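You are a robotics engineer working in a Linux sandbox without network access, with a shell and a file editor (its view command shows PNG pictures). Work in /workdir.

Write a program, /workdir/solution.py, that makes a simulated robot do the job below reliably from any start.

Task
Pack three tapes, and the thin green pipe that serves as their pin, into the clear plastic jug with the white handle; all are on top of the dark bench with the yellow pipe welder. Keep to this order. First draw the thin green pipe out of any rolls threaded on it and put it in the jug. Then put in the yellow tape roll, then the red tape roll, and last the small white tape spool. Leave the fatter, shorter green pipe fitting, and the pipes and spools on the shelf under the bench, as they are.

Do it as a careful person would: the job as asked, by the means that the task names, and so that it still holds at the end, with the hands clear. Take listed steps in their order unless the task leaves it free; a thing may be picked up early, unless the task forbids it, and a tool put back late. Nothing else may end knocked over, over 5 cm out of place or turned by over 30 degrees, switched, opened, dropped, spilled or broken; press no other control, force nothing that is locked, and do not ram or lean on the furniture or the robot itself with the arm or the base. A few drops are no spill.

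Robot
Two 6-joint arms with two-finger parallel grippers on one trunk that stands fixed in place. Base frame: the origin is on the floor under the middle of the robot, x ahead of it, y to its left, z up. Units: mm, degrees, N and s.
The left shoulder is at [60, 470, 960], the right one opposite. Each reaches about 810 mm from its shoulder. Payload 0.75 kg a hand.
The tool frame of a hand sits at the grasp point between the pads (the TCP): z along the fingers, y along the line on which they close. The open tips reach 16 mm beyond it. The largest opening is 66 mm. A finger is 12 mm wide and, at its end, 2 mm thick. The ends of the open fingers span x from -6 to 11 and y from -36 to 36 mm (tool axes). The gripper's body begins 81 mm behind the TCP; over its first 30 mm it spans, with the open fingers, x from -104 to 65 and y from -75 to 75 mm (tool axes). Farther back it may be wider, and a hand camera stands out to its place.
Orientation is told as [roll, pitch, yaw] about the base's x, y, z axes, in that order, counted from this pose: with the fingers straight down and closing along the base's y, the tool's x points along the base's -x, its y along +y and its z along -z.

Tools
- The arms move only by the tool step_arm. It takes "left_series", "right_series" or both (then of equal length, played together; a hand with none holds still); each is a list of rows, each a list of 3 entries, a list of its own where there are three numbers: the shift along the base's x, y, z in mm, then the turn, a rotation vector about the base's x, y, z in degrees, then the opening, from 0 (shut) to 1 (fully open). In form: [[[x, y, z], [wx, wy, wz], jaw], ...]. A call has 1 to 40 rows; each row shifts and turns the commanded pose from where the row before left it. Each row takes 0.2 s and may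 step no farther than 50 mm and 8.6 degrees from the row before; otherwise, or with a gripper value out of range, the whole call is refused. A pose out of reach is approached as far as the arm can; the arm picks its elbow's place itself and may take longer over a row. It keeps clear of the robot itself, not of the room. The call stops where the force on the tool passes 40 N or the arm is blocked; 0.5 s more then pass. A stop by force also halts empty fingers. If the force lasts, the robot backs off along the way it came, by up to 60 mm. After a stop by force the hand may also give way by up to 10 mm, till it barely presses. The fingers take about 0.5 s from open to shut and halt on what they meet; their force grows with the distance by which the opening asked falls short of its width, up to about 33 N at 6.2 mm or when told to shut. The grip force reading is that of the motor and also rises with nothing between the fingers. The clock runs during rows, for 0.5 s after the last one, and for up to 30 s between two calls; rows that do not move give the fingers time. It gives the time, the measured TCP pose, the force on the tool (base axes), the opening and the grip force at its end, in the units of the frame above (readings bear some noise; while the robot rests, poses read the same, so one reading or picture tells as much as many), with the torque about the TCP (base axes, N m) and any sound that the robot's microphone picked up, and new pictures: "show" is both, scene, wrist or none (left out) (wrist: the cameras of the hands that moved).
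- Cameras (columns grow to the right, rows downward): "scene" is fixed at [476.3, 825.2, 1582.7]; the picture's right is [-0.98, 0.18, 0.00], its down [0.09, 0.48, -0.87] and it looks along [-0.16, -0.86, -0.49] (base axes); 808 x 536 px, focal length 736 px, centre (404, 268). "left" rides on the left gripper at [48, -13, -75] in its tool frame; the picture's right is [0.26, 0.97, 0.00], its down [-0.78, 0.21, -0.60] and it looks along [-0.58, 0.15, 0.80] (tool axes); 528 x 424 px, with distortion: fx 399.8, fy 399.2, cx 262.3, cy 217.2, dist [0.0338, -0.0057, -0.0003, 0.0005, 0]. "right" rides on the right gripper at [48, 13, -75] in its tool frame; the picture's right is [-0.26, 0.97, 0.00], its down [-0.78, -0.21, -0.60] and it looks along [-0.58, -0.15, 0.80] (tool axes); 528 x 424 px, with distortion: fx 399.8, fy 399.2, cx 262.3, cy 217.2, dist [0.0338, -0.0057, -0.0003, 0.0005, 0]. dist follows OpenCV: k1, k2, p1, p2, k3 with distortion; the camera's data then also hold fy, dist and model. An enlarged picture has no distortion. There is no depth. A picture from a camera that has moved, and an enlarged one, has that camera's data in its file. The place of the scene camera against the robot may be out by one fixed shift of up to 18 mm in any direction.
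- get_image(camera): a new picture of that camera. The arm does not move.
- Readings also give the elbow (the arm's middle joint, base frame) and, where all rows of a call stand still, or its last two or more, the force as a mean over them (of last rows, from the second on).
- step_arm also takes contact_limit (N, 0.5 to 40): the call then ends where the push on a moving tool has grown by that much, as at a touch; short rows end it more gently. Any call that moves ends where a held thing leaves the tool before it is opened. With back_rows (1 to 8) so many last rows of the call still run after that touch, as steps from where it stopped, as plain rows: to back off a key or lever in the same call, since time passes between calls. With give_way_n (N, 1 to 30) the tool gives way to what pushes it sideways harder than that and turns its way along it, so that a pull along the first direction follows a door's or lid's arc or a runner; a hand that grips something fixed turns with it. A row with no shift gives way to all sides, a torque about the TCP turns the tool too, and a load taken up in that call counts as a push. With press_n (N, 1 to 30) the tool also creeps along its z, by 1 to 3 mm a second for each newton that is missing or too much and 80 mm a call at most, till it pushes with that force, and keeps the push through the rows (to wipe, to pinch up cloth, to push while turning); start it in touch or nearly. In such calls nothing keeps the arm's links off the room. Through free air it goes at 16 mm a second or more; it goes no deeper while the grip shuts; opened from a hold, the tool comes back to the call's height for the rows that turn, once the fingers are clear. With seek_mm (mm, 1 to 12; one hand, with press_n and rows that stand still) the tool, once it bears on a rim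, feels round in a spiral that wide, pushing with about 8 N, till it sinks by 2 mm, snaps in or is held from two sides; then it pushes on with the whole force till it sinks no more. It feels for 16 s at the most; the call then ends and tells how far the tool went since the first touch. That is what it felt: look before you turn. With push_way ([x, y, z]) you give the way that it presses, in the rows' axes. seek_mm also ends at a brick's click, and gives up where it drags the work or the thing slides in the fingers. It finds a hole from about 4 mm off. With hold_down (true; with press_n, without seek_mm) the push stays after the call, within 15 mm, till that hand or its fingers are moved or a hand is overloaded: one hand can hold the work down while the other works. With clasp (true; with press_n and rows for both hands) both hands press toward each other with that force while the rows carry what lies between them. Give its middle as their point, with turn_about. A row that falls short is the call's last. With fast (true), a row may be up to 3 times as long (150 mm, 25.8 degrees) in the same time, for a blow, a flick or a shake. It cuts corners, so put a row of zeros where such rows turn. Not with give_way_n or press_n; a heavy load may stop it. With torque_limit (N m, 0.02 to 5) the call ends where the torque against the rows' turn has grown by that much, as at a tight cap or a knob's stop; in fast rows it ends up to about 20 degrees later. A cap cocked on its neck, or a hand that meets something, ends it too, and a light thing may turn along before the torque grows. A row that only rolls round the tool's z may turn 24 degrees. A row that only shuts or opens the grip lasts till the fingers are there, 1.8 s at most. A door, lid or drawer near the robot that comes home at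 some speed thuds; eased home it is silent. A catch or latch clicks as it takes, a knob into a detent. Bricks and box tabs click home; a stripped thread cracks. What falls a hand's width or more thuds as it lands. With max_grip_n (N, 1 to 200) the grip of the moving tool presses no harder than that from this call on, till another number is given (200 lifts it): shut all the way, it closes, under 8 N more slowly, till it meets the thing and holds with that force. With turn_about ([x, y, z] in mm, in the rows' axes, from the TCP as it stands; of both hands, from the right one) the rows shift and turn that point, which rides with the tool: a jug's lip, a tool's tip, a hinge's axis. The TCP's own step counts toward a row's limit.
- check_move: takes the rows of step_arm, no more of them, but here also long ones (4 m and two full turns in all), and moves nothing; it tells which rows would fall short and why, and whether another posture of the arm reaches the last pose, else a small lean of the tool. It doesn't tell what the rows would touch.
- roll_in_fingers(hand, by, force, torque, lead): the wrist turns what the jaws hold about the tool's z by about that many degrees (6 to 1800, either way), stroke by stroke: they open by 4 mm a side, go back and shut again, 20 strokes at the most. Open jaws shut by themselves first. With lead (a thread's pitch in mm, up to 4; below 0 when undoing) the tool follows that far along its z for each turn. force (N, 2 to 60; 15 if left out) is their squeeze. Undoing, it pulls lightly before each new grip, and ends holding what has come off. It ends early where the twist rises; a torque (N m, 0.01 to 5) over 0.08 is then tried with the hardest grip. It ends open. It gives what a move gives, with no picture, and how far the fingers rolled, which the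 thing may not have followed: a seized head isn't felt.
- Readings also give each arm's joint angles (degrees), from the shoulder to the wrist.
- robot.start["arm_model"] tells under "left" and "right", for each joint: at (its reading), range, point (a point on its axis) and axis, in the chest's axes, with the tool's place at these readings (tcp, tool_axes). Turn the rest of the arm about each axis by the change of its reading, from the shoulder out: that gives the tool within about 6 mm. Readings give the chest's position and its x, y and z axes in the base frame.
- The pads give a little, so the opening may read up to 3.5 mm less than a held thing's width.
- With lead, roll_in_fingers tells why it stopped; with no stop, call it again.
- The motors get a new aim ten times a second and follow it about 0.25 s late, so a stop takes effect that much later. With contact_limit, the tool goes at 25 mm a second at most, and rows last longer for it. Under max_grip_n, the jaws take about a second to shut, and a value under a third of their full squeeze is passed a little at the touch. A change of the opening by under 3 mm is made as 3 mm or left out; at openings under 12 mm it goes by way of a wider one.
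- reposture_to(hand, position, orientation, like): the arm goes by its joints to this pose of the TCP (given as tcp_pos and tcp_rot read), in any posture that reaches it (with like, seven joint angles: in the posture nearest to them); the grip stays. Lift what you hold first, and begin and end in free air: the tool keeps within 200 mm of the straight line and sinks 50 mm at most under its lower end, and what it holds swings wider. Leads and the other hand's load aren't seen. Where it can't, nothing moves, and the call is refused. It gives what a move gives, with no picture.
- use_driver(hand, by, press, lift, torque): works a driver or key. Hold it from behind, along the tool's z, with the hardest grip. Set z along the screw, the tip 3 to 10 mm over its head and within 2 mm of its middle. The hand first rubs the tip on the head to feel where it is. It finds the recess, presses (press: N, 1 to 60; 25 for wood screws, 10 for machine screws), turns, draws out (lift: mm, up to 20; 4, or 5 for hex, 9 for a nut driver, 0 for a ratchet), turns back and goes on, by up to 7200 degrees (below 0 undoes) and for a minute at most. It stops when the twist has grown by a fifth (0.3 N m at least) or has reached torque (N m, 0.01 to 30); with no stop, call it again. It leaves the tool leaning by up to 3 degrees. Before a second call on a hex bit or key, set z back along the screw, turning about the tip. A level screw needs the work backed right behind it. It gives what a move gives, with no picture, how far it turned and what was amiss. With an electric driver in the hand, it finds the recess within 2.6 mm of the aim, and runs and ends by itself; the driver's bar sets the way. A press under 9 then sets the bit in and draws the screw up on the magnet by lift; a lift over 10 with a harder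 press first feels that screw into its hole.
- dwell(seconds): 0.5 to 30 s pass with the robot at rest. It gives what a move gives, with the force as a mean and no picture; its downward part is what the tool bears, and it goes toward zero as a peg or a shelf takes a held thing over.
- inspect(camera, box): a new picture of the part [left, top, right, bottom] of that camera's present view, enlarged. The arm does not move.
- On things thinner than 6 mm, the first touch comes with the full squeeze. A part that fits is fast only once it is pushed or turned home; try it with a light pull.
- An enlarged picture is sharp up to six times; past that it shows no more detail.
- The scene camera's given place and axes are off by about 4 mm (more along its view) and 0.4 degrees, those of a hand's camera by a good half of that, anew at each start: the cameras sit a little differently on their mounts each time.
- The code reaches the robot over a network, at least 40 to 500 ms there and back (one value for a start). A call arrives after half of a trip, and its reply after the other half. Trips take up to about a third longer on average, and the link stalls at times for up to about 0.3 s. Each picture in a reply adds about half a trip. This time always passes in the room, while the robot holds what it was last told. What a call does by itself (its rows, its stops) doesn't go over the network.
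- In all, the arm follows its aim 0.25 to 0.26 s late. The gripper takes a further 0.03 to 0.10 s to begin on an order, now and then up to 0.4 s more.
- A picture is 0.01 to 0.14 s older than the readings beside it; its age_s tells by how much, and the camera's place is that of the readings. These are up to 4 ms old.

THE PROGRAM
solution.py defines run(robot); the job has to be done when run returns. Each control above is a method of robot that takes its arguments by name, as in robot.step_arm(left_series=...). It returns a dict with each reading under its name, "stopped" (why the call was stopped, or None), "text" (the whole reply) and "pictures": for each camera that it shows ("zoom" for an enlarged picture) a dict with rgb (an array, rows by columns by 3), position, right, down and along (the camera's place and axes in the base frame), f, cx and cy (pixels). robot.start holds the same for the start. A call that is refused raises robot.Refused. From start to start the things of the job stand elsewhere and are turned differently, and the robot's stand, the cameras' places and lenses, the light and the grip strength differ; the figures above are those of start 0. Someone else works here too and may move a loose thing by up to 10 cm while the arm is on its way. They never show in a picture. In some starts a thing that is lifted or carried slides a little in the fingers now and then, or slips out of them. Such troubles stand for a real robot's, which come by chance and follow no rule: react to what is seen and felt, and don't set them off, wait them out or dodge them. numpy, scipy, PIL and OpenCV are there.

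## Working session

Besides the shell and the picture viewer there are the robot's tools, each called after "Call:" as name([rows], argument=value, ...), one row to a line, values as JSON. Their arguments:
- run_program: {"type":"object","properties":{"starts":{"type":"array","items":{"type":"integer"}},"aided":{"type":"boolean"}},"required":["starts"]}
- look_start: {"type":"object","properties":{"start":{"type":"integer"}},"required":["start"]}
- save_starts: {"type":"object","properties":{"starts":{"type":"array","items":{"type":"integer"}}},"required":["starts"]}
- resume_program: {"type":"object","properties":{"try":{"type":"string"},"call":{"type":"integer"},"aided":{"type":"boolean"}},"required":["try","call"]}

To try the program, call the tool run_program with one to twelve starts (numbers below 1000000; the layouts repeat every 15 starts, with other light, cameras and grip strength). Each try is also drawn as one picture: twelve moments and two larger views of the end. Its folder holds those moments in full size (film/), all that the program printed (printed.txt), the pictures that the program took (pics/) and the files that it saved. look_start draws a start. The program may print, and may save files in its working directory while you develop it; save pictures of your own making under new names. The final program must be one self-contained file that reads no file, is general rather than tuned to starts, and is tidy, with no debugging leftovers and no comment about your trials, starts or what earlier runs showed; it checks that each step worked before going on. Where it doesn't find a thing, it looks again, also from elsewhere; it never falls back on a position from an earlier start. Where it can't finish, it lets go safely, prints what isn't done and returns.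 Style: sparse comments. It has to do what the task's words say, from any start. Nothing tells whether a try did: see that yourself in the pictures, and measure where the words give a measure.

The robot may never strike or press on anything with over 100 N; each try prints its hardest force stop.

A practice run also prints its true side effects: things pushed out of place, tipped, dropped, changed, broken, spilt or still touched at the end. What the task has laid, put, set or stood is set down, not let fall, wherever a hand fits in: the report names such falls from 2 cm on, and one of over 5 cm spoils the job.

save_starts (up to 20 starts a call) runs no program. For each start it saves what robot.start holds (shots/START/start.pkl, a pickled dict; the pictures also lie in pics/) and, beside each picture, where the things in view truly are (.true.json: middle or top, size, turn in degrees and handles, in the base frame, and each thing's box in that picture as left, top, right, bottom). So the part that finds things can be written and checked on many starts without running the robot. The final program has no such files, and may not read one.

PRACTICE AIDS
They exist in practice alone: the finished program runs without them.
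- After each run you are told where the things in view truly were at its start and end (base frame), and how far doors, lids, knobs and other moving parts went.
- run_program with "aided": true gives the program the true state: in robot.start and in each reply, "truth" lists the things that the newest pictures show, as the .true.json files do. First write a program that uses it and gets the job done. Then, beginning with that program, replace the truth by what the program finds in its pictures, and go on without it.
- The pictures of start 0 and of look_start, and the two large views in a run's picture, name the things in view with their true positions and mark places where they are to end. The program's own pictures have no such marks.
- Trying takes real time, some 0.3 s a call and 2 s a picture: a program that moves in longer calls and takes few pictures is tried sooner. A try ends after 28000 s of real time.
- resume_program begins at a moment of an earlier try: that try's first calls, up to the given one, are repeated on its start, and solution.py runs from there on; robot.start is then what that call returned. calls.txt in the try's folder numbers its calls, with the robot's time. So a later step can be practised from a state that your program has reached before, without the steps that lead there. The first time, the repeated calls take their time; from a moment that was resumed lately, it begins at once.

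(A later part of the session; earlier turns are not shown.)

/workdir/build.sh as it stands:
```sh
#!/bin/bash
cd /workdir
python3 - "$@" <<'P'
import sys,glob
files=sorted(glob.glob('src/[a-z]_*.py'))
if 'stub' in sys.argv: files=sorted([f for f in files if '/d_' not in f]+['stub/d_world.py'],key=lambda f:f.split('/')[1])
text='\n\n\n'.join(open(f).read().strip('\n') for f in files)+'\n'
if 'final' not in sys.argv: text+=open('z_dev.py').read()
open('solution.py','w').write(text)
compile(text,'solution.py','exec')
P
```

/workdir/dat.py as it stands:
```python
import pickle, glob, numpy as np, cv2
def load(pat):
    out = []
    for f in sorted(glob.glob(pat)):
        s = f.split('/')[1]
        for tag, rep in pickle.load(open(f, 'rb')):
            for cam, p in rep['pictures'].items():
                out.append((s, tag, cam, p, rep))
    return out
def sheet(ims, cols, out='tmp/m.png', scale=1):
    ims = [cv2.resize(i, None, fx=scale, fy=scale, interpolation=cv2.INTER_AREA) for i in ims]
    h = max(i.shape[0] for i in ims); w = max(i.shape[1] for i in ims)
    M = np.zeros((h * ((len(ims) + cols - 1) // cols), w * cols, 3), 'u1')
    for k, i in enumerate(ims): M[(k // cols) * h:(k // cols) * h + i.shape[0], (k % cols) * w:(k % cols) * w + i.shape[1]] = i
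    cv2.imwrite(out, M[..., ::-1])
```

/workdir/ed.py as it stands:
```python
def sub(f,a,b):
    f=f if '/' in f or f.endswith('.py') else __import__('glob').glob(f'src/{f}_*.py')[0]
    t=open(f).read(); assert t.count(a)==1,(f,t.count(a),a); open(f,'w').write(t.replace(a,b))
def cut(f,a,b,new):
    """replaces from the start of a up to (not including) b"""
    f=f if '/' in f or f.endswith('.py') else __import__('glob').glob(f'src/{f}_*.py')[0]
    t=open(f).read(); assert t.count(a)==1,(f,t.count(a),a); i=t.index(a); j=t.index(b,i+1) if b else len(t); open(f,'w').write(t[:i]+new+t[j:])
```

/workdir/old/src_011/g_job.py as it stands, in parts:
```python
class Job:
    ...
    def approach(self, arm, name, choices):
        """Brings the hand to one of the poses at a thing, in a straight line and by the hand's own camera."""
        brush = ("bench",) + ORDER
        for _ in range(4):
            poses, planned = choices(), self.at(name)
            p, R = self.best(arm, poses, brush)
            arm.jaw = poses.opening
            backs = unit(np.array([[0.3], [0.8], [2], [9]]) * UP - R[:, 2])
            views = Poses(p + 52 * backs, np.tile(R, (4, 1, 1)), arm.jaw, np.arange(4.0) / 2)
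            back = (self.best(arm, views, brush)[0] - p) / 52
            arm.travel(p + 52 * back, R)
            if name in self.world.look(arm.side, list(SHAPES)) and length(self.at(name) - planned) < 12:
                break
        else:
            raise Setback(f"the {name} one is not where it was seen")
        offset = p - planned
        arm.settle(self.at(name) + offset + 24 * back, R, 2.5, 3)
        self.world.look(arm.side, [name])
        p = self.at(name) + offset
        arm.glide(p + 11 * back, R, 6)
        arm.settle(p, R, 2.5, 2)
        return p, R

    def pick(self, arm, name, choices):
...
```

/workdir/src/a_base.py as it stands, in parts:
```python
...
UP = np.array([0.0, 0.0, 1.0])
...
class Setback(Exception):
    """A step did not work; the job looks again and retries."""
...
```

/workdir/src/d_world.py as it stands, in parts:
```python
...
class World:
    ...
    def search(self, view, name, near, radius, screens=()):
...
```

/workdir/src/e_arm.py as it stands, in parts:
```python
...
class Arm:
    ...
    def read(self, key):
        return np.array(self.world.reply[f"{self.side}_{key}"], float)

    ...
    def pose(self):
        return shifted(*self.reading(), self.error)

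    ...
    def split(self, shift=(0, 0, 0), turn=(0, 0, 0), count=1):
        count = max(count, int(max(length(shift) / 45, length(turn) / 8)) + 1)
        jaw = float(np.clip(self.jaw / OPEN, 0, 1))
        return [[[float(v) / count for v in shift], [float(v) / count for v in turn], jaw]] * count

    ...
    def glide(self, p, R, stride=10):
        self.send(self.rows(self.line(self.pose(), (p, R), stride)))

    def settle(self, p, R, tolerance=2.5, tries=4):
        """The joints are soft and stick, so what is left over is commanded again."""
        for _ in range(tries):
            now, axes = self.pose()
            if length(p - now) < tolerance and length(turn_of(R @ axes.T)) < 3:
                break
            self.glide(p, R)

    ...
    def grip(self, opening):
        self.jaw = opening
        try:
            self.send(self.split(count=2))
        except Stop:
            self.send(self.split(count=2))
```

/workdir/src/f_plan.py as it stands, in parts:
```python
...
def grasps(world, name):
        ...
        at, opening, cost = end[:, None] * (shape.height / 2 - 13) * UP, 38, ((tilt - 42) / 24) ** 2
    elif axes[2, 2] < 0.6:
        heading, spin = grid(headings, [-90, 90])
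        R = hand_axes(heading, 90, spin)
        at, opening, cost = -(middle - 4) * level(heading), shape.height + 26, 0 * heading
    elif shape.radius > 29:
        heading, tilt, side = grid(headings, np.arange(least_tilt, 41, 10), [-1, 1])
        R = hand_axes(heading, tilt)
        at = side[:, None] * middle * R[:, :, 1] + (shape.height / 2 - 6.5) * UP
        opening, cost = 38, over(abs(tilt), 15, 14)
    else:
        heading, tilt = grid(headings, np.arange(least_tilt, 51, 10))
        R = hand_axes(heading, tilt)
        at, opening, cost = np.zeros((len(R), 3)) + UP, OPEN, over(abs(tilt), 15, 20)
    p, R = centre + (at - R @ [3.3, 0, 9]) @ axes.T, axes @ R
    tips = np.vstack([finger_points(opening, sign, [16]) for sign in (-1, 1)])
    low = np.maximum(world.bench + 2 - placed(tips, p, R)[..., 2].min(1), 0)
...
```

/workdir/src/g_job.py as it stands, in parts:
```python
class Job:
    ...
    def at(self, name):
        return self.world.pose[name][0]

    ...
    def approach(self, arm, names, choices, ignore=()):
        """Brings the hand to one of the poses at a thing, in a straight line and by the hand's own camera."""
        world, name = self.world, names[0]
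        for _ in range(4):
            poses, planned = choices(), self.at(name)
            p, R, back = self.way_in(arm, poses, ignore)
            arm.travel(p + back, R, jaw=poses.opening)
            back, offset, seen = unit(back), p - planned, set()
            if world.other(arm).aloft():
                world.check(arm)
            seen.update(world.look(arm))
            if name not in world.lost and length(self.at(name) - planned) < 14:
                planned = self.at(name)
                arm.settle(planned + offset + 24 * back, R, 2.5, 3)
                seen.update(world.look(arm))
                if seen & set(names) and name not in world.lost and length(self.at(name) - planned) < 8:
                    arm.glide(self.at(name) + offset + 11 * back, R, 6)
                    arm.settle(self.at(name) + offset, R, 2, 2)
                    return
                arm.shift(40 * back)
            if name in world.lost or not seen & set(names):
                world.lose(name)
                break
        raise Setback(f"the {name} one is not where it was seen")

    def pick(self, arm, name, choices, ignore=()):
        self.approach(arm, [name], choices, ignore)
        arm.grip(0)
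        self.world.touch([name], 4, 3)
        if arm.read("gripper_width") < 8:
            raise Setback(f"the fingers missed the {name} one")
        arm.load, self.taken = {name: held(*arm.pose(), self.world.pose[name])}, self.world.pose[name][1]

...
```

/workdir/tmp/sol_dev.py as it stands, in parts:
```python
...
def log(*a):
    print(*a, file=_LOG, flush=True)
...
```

View /workdir/runs/029_start397/film.png

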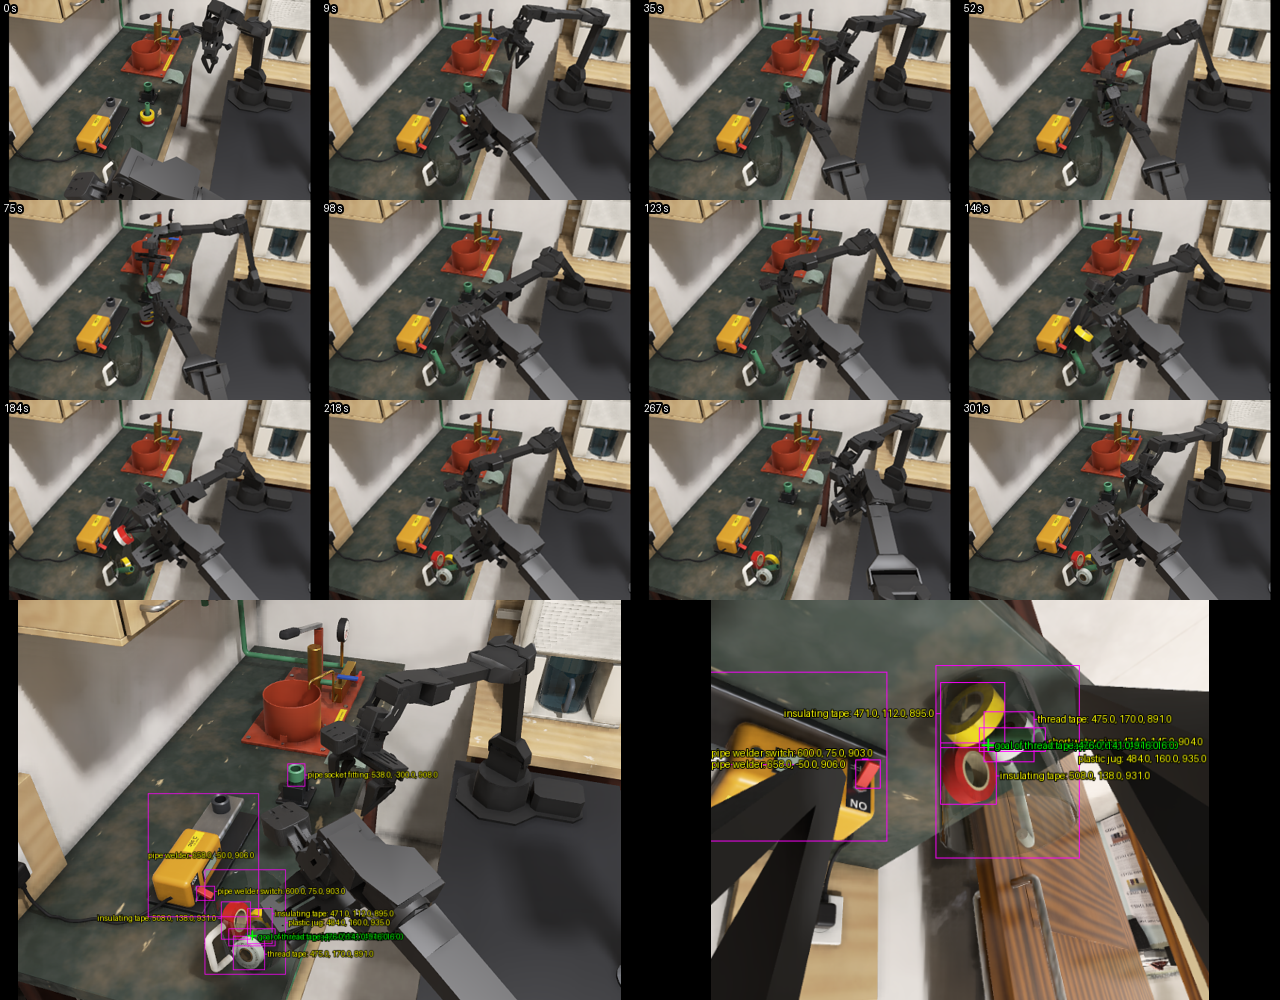

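```bash
cd /workdir && awk '/^pack red/,/^pack white/' runs/029_start397/log.txt | cut -c1-180 | grep -v '^watch\|^make_room'; ls runs/029_start397/pics | grep png | tr '\n' ' '; ls runs/029_start397/film; cat rv.py | head -30
```

```text
pack red
packer red
 => packer right
pick right red <lambda>
approach right (red) <lambda> ()
travel right [ 497.4 -160.2  950.3] R(30,9) jaw=38
    117 r 163.9 10 [  -0.9 -122.7  -42.8] -> [ 488.7  -10.7 1043.6] [  1.7 -43.2  47.7] F [2. 3. 5.] w 38.1 
check right
    118 get_image {'camera': 'left'} 
     saw j482,154,934/0 lost fpy b859 err [ 3.8  0.3 -1.1 -0.3  1.3  4.8]
    119 r 166.0 5 [ 11.1 -80.9 -58.2] -> [499.  -90.  989.1] [  1.5 -25.   39.2] F [2. 1. 4.] w 38.1 
check right
    120 get_image {'camera': 'left'} 
     saw j481,154,934/0 lost fpy b859 err [ 3.9  0.3 -1.1 -0.3  1.3  4.8]
    121 r 167.9 4 [ -2.5 -70.3 -38.5] -> [ 496.9 -158.9  949.6] [ -0.2 -10.4  31.1] F [1. 1. 4.] w 38.1 
settle right [ 497.4 -160.2  950.3] R(30,9) 6 2
check right
    122 get_image {'camera': 'left'} 
     saw j481,155,934/0 lost fpy b859 err [ 3.9  0.3 -1.1 -0.3  1.4  4.8]
    123 get_image {'camera': 'right'} 
     saw r492,-136,886/0 lost fpy b859 err [-1.  -0.6  1.2 -0.   0.2 -1.1]
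settle right [ 502.7 -157.3  922.2] R(30,9) 2.5 3
    124 r 170.2 3 [  6.2   1.8 -28.6] -> [ 501.5 -160.4  921.2] [-0.3 -9.4 31. ] F [3. 3. 7.] w 38.1 
    125 r 171.0 1 [6.7 6.9 6.5] -> [ 505.2 -157.6  921.4] [  0.1 -10.3  30.8] F [-17. -12.  -0.] w 38.1 
    126 get_image {'camera': 'right'} 
     saw r492,-136,885/0 lost fpy b859 err [-1.  -0.5  1.4 -0.1  0.2 -1.1]
    127 r 172.8 3 [ -4.7  -1.9 -20.3] -> [ 504.9 -157.9  906.7] [  0.1 -10.5  31. ] F [4. 3. 7.] w 38.1 
settle right [ 505.6 -155.8  898.4] R(30,9) 2 2
    128 r 173.9 2 [ 6.3  5.8 -3. ] -> [ 508.  -155.3  899.2] [  0.1 -10.1  31.2] F [-17. -12.  -1.] w 38.1 
    129 r 174.7 1 [-4.4 -2.1 10.1] -> [ 505.2 -154.9  892. ] [-0.1 -9.9 31.3] F [20. 13.  0.] w 38.1 
 => approach None
    130 r 176.0 2 [0. 0. 0.] -> [ 504.5 -154.5  892.7] [ -0.1 -10.   31.3] F [13.  9. -0.] w 14.7 
settle right [ 503.5 -155.   924.1] R(29,9) 8 2
    131 r 177.4 4 [ 4.   2.9 36.9] -> [ 507.8 -151.7  920.4] [  0.  -10.2  31.3] F [  1.   1. -10.] w 14.7 
put_in_jug right red
    132 get_image {'camera': 'right'} 
     saw r495,-133,913/0* lost fpy b859 err [-1.  -0.5  1.4 -0.1  0.2 -1.1] r[ 1.1 24.7  6.9]/6
travel right [ 473.6  119.8 1069.4] R(35,65)
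    133 r 181.8 13 [ 20.6 177.5 130. ] -> [ 533.9   24.8 1069.5] [ -6.5 -53.2  37.6] F [-17. -23.  -7.] w 14.7 
    134 r 184.5 10 [-60.6  95.6   5.9] -> [ 473.6  122.3 1081.9] [ -1.3 -67.5  39.2] F [-2. -6.  1.] w 14.4 
    135 r 185.3 1 [ 1.  -0.8 -4.1] -> [ 473.7  121.1 1070.1] [ -1.7 -65.6  38. ] F [-13. -29.  -6.] w 14.4 
settle right [ 473.6  119.8 1069.4] R(35,65) 6 2
    136 get_image {'camera': 'left'} 
     saw j481,155,934/0 lost fpy b859 err [ 3.8  0.3 -1.2 -0.3  1.4  4.8]
    137 get_image {'camera': 'right'} 
     saw lost fpy b859 err [-0.3 -0.7  1.3  0.6  0.6 -0.6] r[ 1.1 24.7  6.9]/6
settle right [ 473.5  119.8 1069.4] R(35,65) 3 2
    138 r 187.4 2 [-2.4 -4.9 -7.1] -> [ 472.   120.4 1036. ] [ -2.7 -64.   39. ] F [15. 31.  0.] w 14.4 
settle right [ 473.5  119.8 1049. ] R(35,65) 4 1
    139 r 188.5 2 [ 2.4  1.5 21.4] -> [ 473.3  123.1 1057.5] [ -1.6 -66.1  38.2] F [-3. -5. -9.] w 14.4 
let_go right 24.7
    140 r 189.6 2 [0. 0. 0.] -> [ 473.4  123.3 1058.4] [ -1.5 -66.1  38.1] F [ 5.  9. -4.] w 24.6 
    141 r 190.8 2 [0. 0. 0.] -> [ 473.4  123.  1059. ] [ -1.4 -66.2  38. ] F [ 7. 17. -1.] w 42.6 
settle right [ 473.2  122.3 1083.9] R(36,66) 15 2
    142 r 192.1 3 [ 1.9  3.3 -1.4] -> [ 472.6  123.1 1083.6] [ -0.8 -66.8  37.7] F [-14. -28.  -7.] w 42.6 
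settle right [ 472.4  122.4 1084.8] R(36,66) 15 2
    143 r 193.3 2 [0. 0. 0.] -> [ 473.1  122.9 1084.6] [ -1.5 -66.7  38.4] F [ -6. -12.  -1.] w 13.4 
SETBACK in put_in_jug the red one has stayed on a finger
recover True
put_in_jug right red
    144 get_image {'camera': 'right'} 
     saw lost fpry b859 err [-0.2 -0.7  1.2  0.6  0.6 -0.6] r[ 1.1 24.7  6.9]/6
travel right [ 473.5  119.8 1069.4] R(35,65)
    145 r 195.4 1 [ -0.1  -3.8 -26.1] -> [ 472.5  119.9 1057. ] [ -2.4 -64.2  38.5] F [ 6. 12.  6.] w 13.4 
settle right [ 473.5  119.8 1069.4] R(35,65) 6 2
    146 r 196.4 2 [ 2.1  2.2 20.8] -> [ 474.   122.2 1078.3] [ -1.1 -66.   38.1] F [-15. -28.  -1.] w 13.4 
    147 r 197.6 2 [ -1.   -3.  -19.8] -> [ 474.4  118.9 1055.5] [ -3.3 -64.   39.5] F [ -6. -12.  -0.] w 13.4 
    148 get_image {'camera': 'left'} 
     saw j481,155,934/0 lost fpry b859 err [ 3.8  0.3 -1.2 -0.2  1.4  4.8]
    149 get_image {'camera': 'right'} 
     saw lost fpry b859 err [-0.2 -0.7  1.2  0.6  0.6 -0.6] r[ 1.1 24.7  6.9]/6
settle right [ 473.5  119.9 1069.4] R(35,65) 3 2
    150 r 199.6 2 [ 0.2  3.3 22.3] -> [ 475.3  121.4 1081.1] [ -0.6 -66.3  37.1] F [-14. -29.  -1.] w 13.4 
    151 r 200.7 2 [-4.1 -5.3  2.4] -> [ 475.   119.4 1066.1] [ -2.9 -64.7  39. ] F [10. 19.  1.] w 13.4 
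    152 r 201.7 2 [ -1.3   1.3 -18.4] -> [ 473.8  120.2 1036.7] [ -2.5 -64.   38.9] F [16. 32.  1.] w 13.4 
settle right [ 473.5  119.9 1049. ] R(35,65) 4 1
    153 r 202.8 2 [ 0.5  1.7 20.8] -> [ 474.4  122.3 1054.4] [ -1.1 -65.8  37.6] F [-0. -3. -3.] w 13.4 
let_go right 23.4
    154 r 204.0 2 [0. 0. 0.] -> [ 474.2  122.4 1055.6] [ -1.6 -65.9  38.1] F [ 3.  7. -6.] w 23.7 
    155 r 205.3 2 [0. 0. 0.] -> [ 474.8  122.3 1057.2] [ -0.9 -66.3  37.2] F [ 6. 12. -3.] w 41.6 
settle right [ 474.6  121.6 1084. ] R(36,66) 15 2
    156 r 206.8 3 [1.8 3.3 0.4] -> [ 472.9  123.3 1083. ] [ -1.1 -66.9  38.2] F [-12. -24.  -6.] w 41.6 
settle right [ 472.7  122.6 1084.2] R(36,66) 15 2
    157 r 208.1 2 [0. 0. 0.] -> [ 472.6  123.2 1087.4] [ -0.4 -66.9  37.5] F [-14. -27.  -7.] w 0.0 
    158 r 210.0 2 [0. 0. 0.] -> [ 473.2  123.  1087.4] [ -0.3 -67.1  37.2] F [ 0. -2. -0.] w 65.9 
confirm right red
    159 get_image {'camera': 'left'} 
     saw j481,155,934/0 r515,154,928/73* lost fpry b859 err [ 3.8  0.3 -1.3 -0.2  1.4  4.8]
 => confirm True
pack white
000_left.png 000_right.png 000_scene.png 001_scene.png 003_right.png 004_scene.png 008_left.png 010_left.png 014_right.png 017_right.png 019_right.png 020_left.png 023_left.png 032_right.png 034_right.png 039_right.png 068_left.png 069_right.png 077_left.png 078_right.png 090_left.png 093_left.png 095_left.png 097_left.png 098_right.png 102_right.png 108_right.png 113_left.png 114_right.png 122_right.png 127_left.png 128_right.png 139_left.png 142_left.png 144_left.png 146_left.png 147_right.png 150_right.png 157_right.png 162_left.png 163_right.png 170_right.png 175_left.png 176_right.png 187_left.png 189_left.png 191_left.png 195_left.png 196_right.png 199_left.png 202_right.png 207_left.png 208_scene.png 211_left.png 213_right.png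 216_right.png 218_left.png 222_right.png 227_left.png 230_left.png 232_left.png 235_left.png 237_right.png 239_left.png 241_left.png 00_0s.png
01_9s.png
02_35s.png
03_52s.png
04_75s.png
05_98s.png
06_123s.png
07_146s.png
08_184s.png
09_218s.png
10_267s.png
11_301s.png
# re-runs recorded looks from their state and draws the fits: rv.py run call call ...
from rp import *
import pickle
from dat import sheet
def restore(run,k,P=None):
    P=P or pictures(run); _,cam,pic,rep,loads,pose=[x for x in P if x[0]==k][0]
    f=Fake(rep); f.rep,f.pic=rep,pic; w=World(f); wanted={}
    if os.path.exists(run+'/looks.pkl'):
        L=pickle.load(open(run+'/looks.pkl','rb'))
        if k in L:
            w.belief.state,w.belief.spread,pose,w.lost,w.resting,w.packed,w.back,wanted,arms=L[k]; w.pose.update(pose)
            for s,a in w.arms.items(): a.load,a.jaw,a.error=arms[s]
            w.calibrate()
    return w,cam,wanted,rec.truth(rep)
def draw(im,v,shape,p,R,col):
    q,_,span,_=v.outline(shape,p[None],R[None],4)
    for u in v.project(q[0][span[0]>0]).round().astype(int): cv2.circle(im,tuple(map(int,np.clip(u,-5,2000))),0,col)
def show(w,cam,wanted,T,quiet=False):
    fits=[]; fit=View.fit
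    def g(v,shape,p,R,*a):
        s=fit(v,shape,p,R,*a); n=[k for k in SHAPES if SHAPES[k] is shape][0]; fits.append((n,s,v.eye,v.axes)); w.v=v; return s
    v0=w.view(w.arms[cam]); pred={n:w.pose[n] for n in w.pose if n in w.loose()}; eye0=v0.eye,v0.axes
    View.fit=g; seen=w.look(w.arms[cam],**wanted); View.fit=fit
    v=w.v if fits else w.view(w.arms[cam]); im=(255*(v.rgb/255)**.7*(.6+.4*v.open[...,None])).astype('u1')
    for n in pred if os.environ.get('PRED') else (): draw(im,v0,SHAPES[n],*pred[n],(0,255,0))
    for n in seen: draw(im,v,SHAPES[n],*(carried(*w.arms[cam].pose(),w.arms[cam].load[n]) if n in w.arms[cam].load else w.pose[n]),(0,255,255))
    for n,s,eye,axes in fits:
        if s.shown>.1:
            if n not in seen and s.match>.3 and not os.environ.get('PRED'): v.eye,v.axes=eye,axes; draw(im,v,SHAPES[n],s.p,s.R,(255,0,255))
            if not quiet: print('  ',n,s.p,'tilt %.0f match %.2f shown %.2f'%(angle_between(s.R[:,2],UP),s.match,s.shown))
```

```bash
cd /workdir && python3 - <<'P'
from PIL import Image
d='runs/029_start397/'
a=[Image.open(d+'pics/'+n).convert('RGB') for n in ('150_right.png','157_right.png','162_left.png','163_right.png')]
f=Image.open(d+'film/08_184s.png').convert('RGB'); print(f.size)
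W=Image.new('RGB',(528*3,424*2))
for i,im in enumerate(a): W.paste(im,(528*(i%3),424*(i//3)))
w,h=f.size
W.paste(f.crop((int(w*.25),int(h*.55),int(w*.25)+176,int(h*.55)+141)).resize((528,424),Image.LANCZOS),(528,424))
W.save('tmp/m.png')
P
python3 - <<'P'
# commanded vs reached height at each roll grasp
import glob,re,numpy as np
rows=[]
for f in sorted(glob.glob('/workdir/runs/02[6-9]*/log.txt')):
    L=open(f).read().split('\n'); name=None
    for i,l in enumerate(L):
        m=re.match(r'pick (\w+) (\w+)',l)
        if m: name=m[2]; side=m[1]
        if l.startswith(' => approach') and name in('yellow','red','white'):
            j=max(k for k in range(i) if L[k].startswith('settle'))
            tgt=np.array(re.search(r'\[(.*?)\]',L[j])[1].split(),float)
            e=max(k for k in range(i) if L[k].startswith('     saw'))
            err=np.array(re.search(r'err \[(.*?)\]',L[e])[1].split(),float)
            g=np.array(re.search(r'-> \[(.*?)\]',L[i+1])[1].split(),float); w=float(re.search(r' w ([\d.]+)',L[i+1])[1])
            rows.append((name,side,f.split('/')[3],*(g+err[:3]-tgt).round(1),w,i-j-1)); name=None
for n in ('yellow','red','white'):
    r=[x for x in rows if x[0]==n]; d=np.array([x[3:7] for x in r]); print(n,len(r),'mean',d.mean(0).round(1),'sd',d.std(0).round(1),'dz sorted',np.sort(d[:,2])[[0,1,2,3,4,-3,-2,-1]],'w',np.sort(d[:,3])[[0,1,2,-4,-3,-2,-1]])
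for x in rows:
    if x[5]<-2.5 or x[5]>3 or (x[0]!='white' and x[6]>14): print(*x)
P
```

```text
(640, 400)
yellow 48 mean [ 0.1 -0.  -0.5 13.3] sd [1.2 1.1 1.2 0.4] dz sorted [-2.3 -2.2 -2.2 -1.9 -1.7  2.3  2.4  3.4] w [12.6 12.7 12.7 13.8 13.8 13.9 13.9]
red 48 mean [-0.1 -0.1 -0.9 13.3] sd [0.7 1.  1.  0.4] dz sorted [-4.3 -3.1 -2.7 -2.3 -2.1  0.7  0.9  0.9] w [12.5 12.7 12.8 13.9 13.9 14.  14.7]
white 47 mean [-0.1  0.4 -0.1 53.5] sd [1.3 1.4 1.1 1.4] dz sorted [-2.6 -2.4 -1.6 -1.3 -1.3  2.5  2.6  2.6] w [50.8 51.1 51.1 54.9 54.9 55.  55. ]
red right 026_start202 -0.9 -1.7 -2.7 13.6 2
white right 026_start207 -1.4 -0.3 -2.6 54.7 2
red right 028_start316 -0.4 0.2 -3.1 13.9 1
yellow right 029_start357 3.5 3.0 3.4 12.9 2
red right 029_start397 -2.1 0.8 -4.3 14.7 2
```

View /workdir/tmp/m.png

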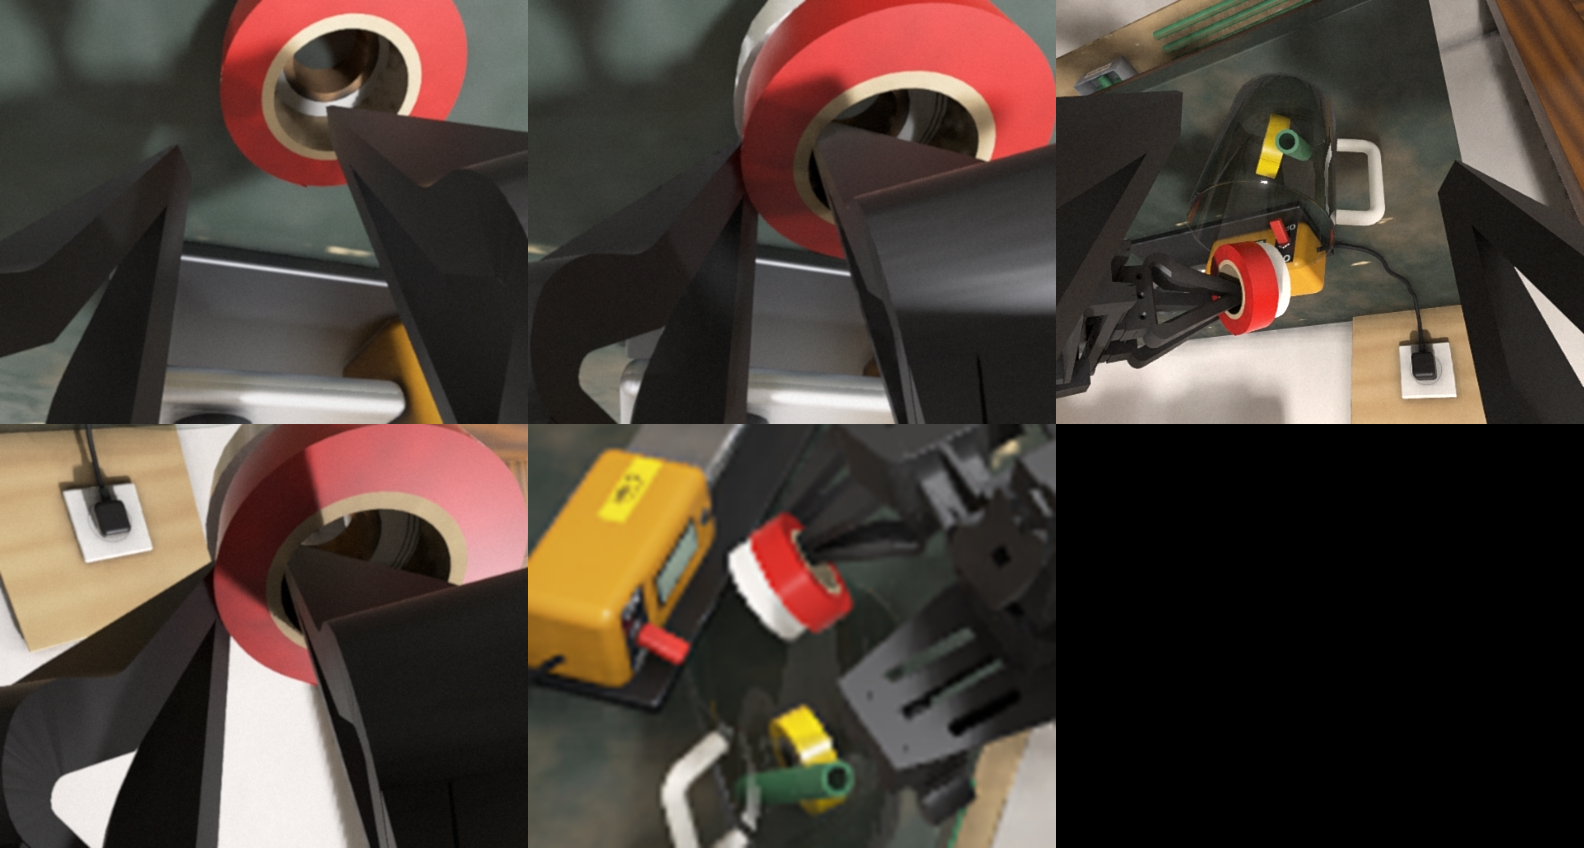

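```bash
cd /workdir && python3 - <<'P'
import glob,re,numpy as np
rows=[]
for f in sorted(glob.glob('/workdir/runs/02[4-9]*/log.txt')):
    L=open(f).read().split('\n'); cur=None
    for l in L:
        m=re.match(r'pick (\w+) (yellow|red)',l)
        if m: cur=[]; rows.append((f.split('/')[3],m[2],cur))
        if l.startswith(('let_go','SETBACK')):
            if cur is not None and l.startswith('SETBACK') and 'lost' in l: cur.append(99)
            cur=None
        m=re.search(r'\] ([yr])\[(.*?)\]/',l)
        if m and cur is not None and re.search(rf'saw.* {m[1]}\d',l.split('lost')[0]): cur.append(float(m[2].split()[2]))
a=np.array([r[2][0] for r in rows if r[2]]); print(len(a),'first z',a.mean().round(1),a.std().round(1),np.sort(a)[[0,1,2,3,4,-4,-3,-2,-1]])
d=np.array([r[2][-1]-r[2][0] for r in rows if len(r[2])>1]); print(len(d),'slide',np.median(d),np.sort(d).round(1)[[0,1,2,-8,-7,-6,-5,-4,-3,-2,-1]])
for n in('yellow','red'):
    a=np.array([r[2][0] for r in rows if r[2] and r[1]==n]); print(n,a.mean().round(1),a.std().round(1))
P
grep -c 'lost what' runs/0[12]*/log.txt | grep -v ':0' | tr '\n' ' '
```

```text
96 first z 11.2 1.3 [ 6.9  7.7  8.8  9.1  9.2 13.5 13.8 14.  14.7]
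86 slide 0.5 [-1.7 -1.6 -1.3  2.2  2.2  2.3  2.3  2.4  2.6  3.2  3.5]
yellow 11.1 1.3
red 11.2 1.3
runs/010_start7/log.txt:4 runs/014_start38/log.txt:1 runs/018_start75/log.txt:4 runs/018_start76/log.txt:4 runs/018_start77/log.txt:4 runs/018_start78/log.txt:4 runs/018_start82/log.txt:4 runs/018_start84/log.txt:4 runs/018_start86/log.txt:2 runs/018_start87/log.txt:4 runs/019_start103/log.txt:2 runs/019_start104/log.txt:3 runs/019_start94/log.txt:2 runs/019_start95/log.txt:3 runs/023_start110/log.txt:4 runs/023_start113/log.txt:2 runs/025_start124/log.txt:9 runs/026_start200/log.txt:3 
```

```bash
cd /workdir && python3 - <<'P'
import sys; sys.path.insert(0,'/workdir')
from ed import *
sub('f','(shape.height / 2 - 6.5) * UP','(shape.height / 2 - 4.5) * UP')
sub('g','''                    arm.glide(self.at(name) + offset + 11 * back, R, 6)
                    arm.settle(self.at(name) + offset, R, 2, 2)
                    return
''','''                    p = self.at(name) + offset
                    arm.glide(p + 11 * back, R, 6)
                    arm.settle(p, R, 2, 2)
                    return p, R
''')
sub('g','''        self.approach(arm, [name], choices, ignore)
        arm.grip(0)
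''','''        p, R = self.approach(arm, [name], choices, ignore)
        # Fingers that end too deep would pinch the roll below as well.
        if arm.pose()[0][2] < p[2] - 2.5:
            arm.settle(p, R, 2.5, 3)
        if name in ("yellow", "red") and not -3.5 < arm.pose()[0][2] - p[2] < 6:
            raise Setback(f"the fingers did not come to rest at the {name} one")
        arm.grip(0)
''')
P
./build.sh; sed -n '/def approach/,/def let_go/p' src/g_job.py
```

```text
    def approach(self, arm, names, choices, ignore=()):
        """Brings the hand to one of the poses at a thing, in a straight line and by the hand's own camera."""
        world, name = self.world, names[0]
        for _ in range(4):
            poses, planned = choices(), self.at(name)
            p, R, back = self.way_in(arm, poses, ignore)
            arm.travel(p + back, R, jaw=poses.opening)
            back, offset, seen = unit(back), p - planned, set()
            if world.other(arm).aloft():
                world.check(arm)
            seen.update(world.look(arm))
            if name not in world.lost and length(self.at(name) - planned) < 14:
                planned = self.at(name)
                arm.settle(planned + offset + 24 * back, R, 2.5, 3)
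                seen.update(world.look(arm))
                if seen & set(names) and name not in world.lost and length(self.at(name) - planned) < 8:
                    p = self.at(name) + offset
                    arm.glide(p + 11 * back, R, 6)
                    arm.settle(p, R, 2, 2)
                    return p, R
                arm.shift(40 * back)
            if name in world.lost or not seen & set(names):
                world.lose(name)
                break
        raise Setback(f"the {name} one is not where it was seen")

    def pick(self, arm, name, choices, ignore=()):
        p, R = self.approach(arm, [name], choices, ignore)
        # Fingers that end too deep would pinch the roll below as well.
        if arm.pose()[0][2] < p[2] - 2.5:
            arm.settle(p, R, 2.5, 3)
        if name in ("yellow", "red") and not -3.5 < arm.pose()[0][2] - p[2] < 6:
            raise Setback(f"the fingers did not come to rest at the {name} one")
        arm.grip(0)
        self.world.touch([name], 4, 3)
        if arm.read("gripper_width") < 8:
            raise Setback(f"the fingers missed the {name} one")
        arm.load, self.taken = {name: held(*arm.pose(), self.world.pose[name])}, self.world.pose[name][1]

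    def let_go(self, arm, opening):
```

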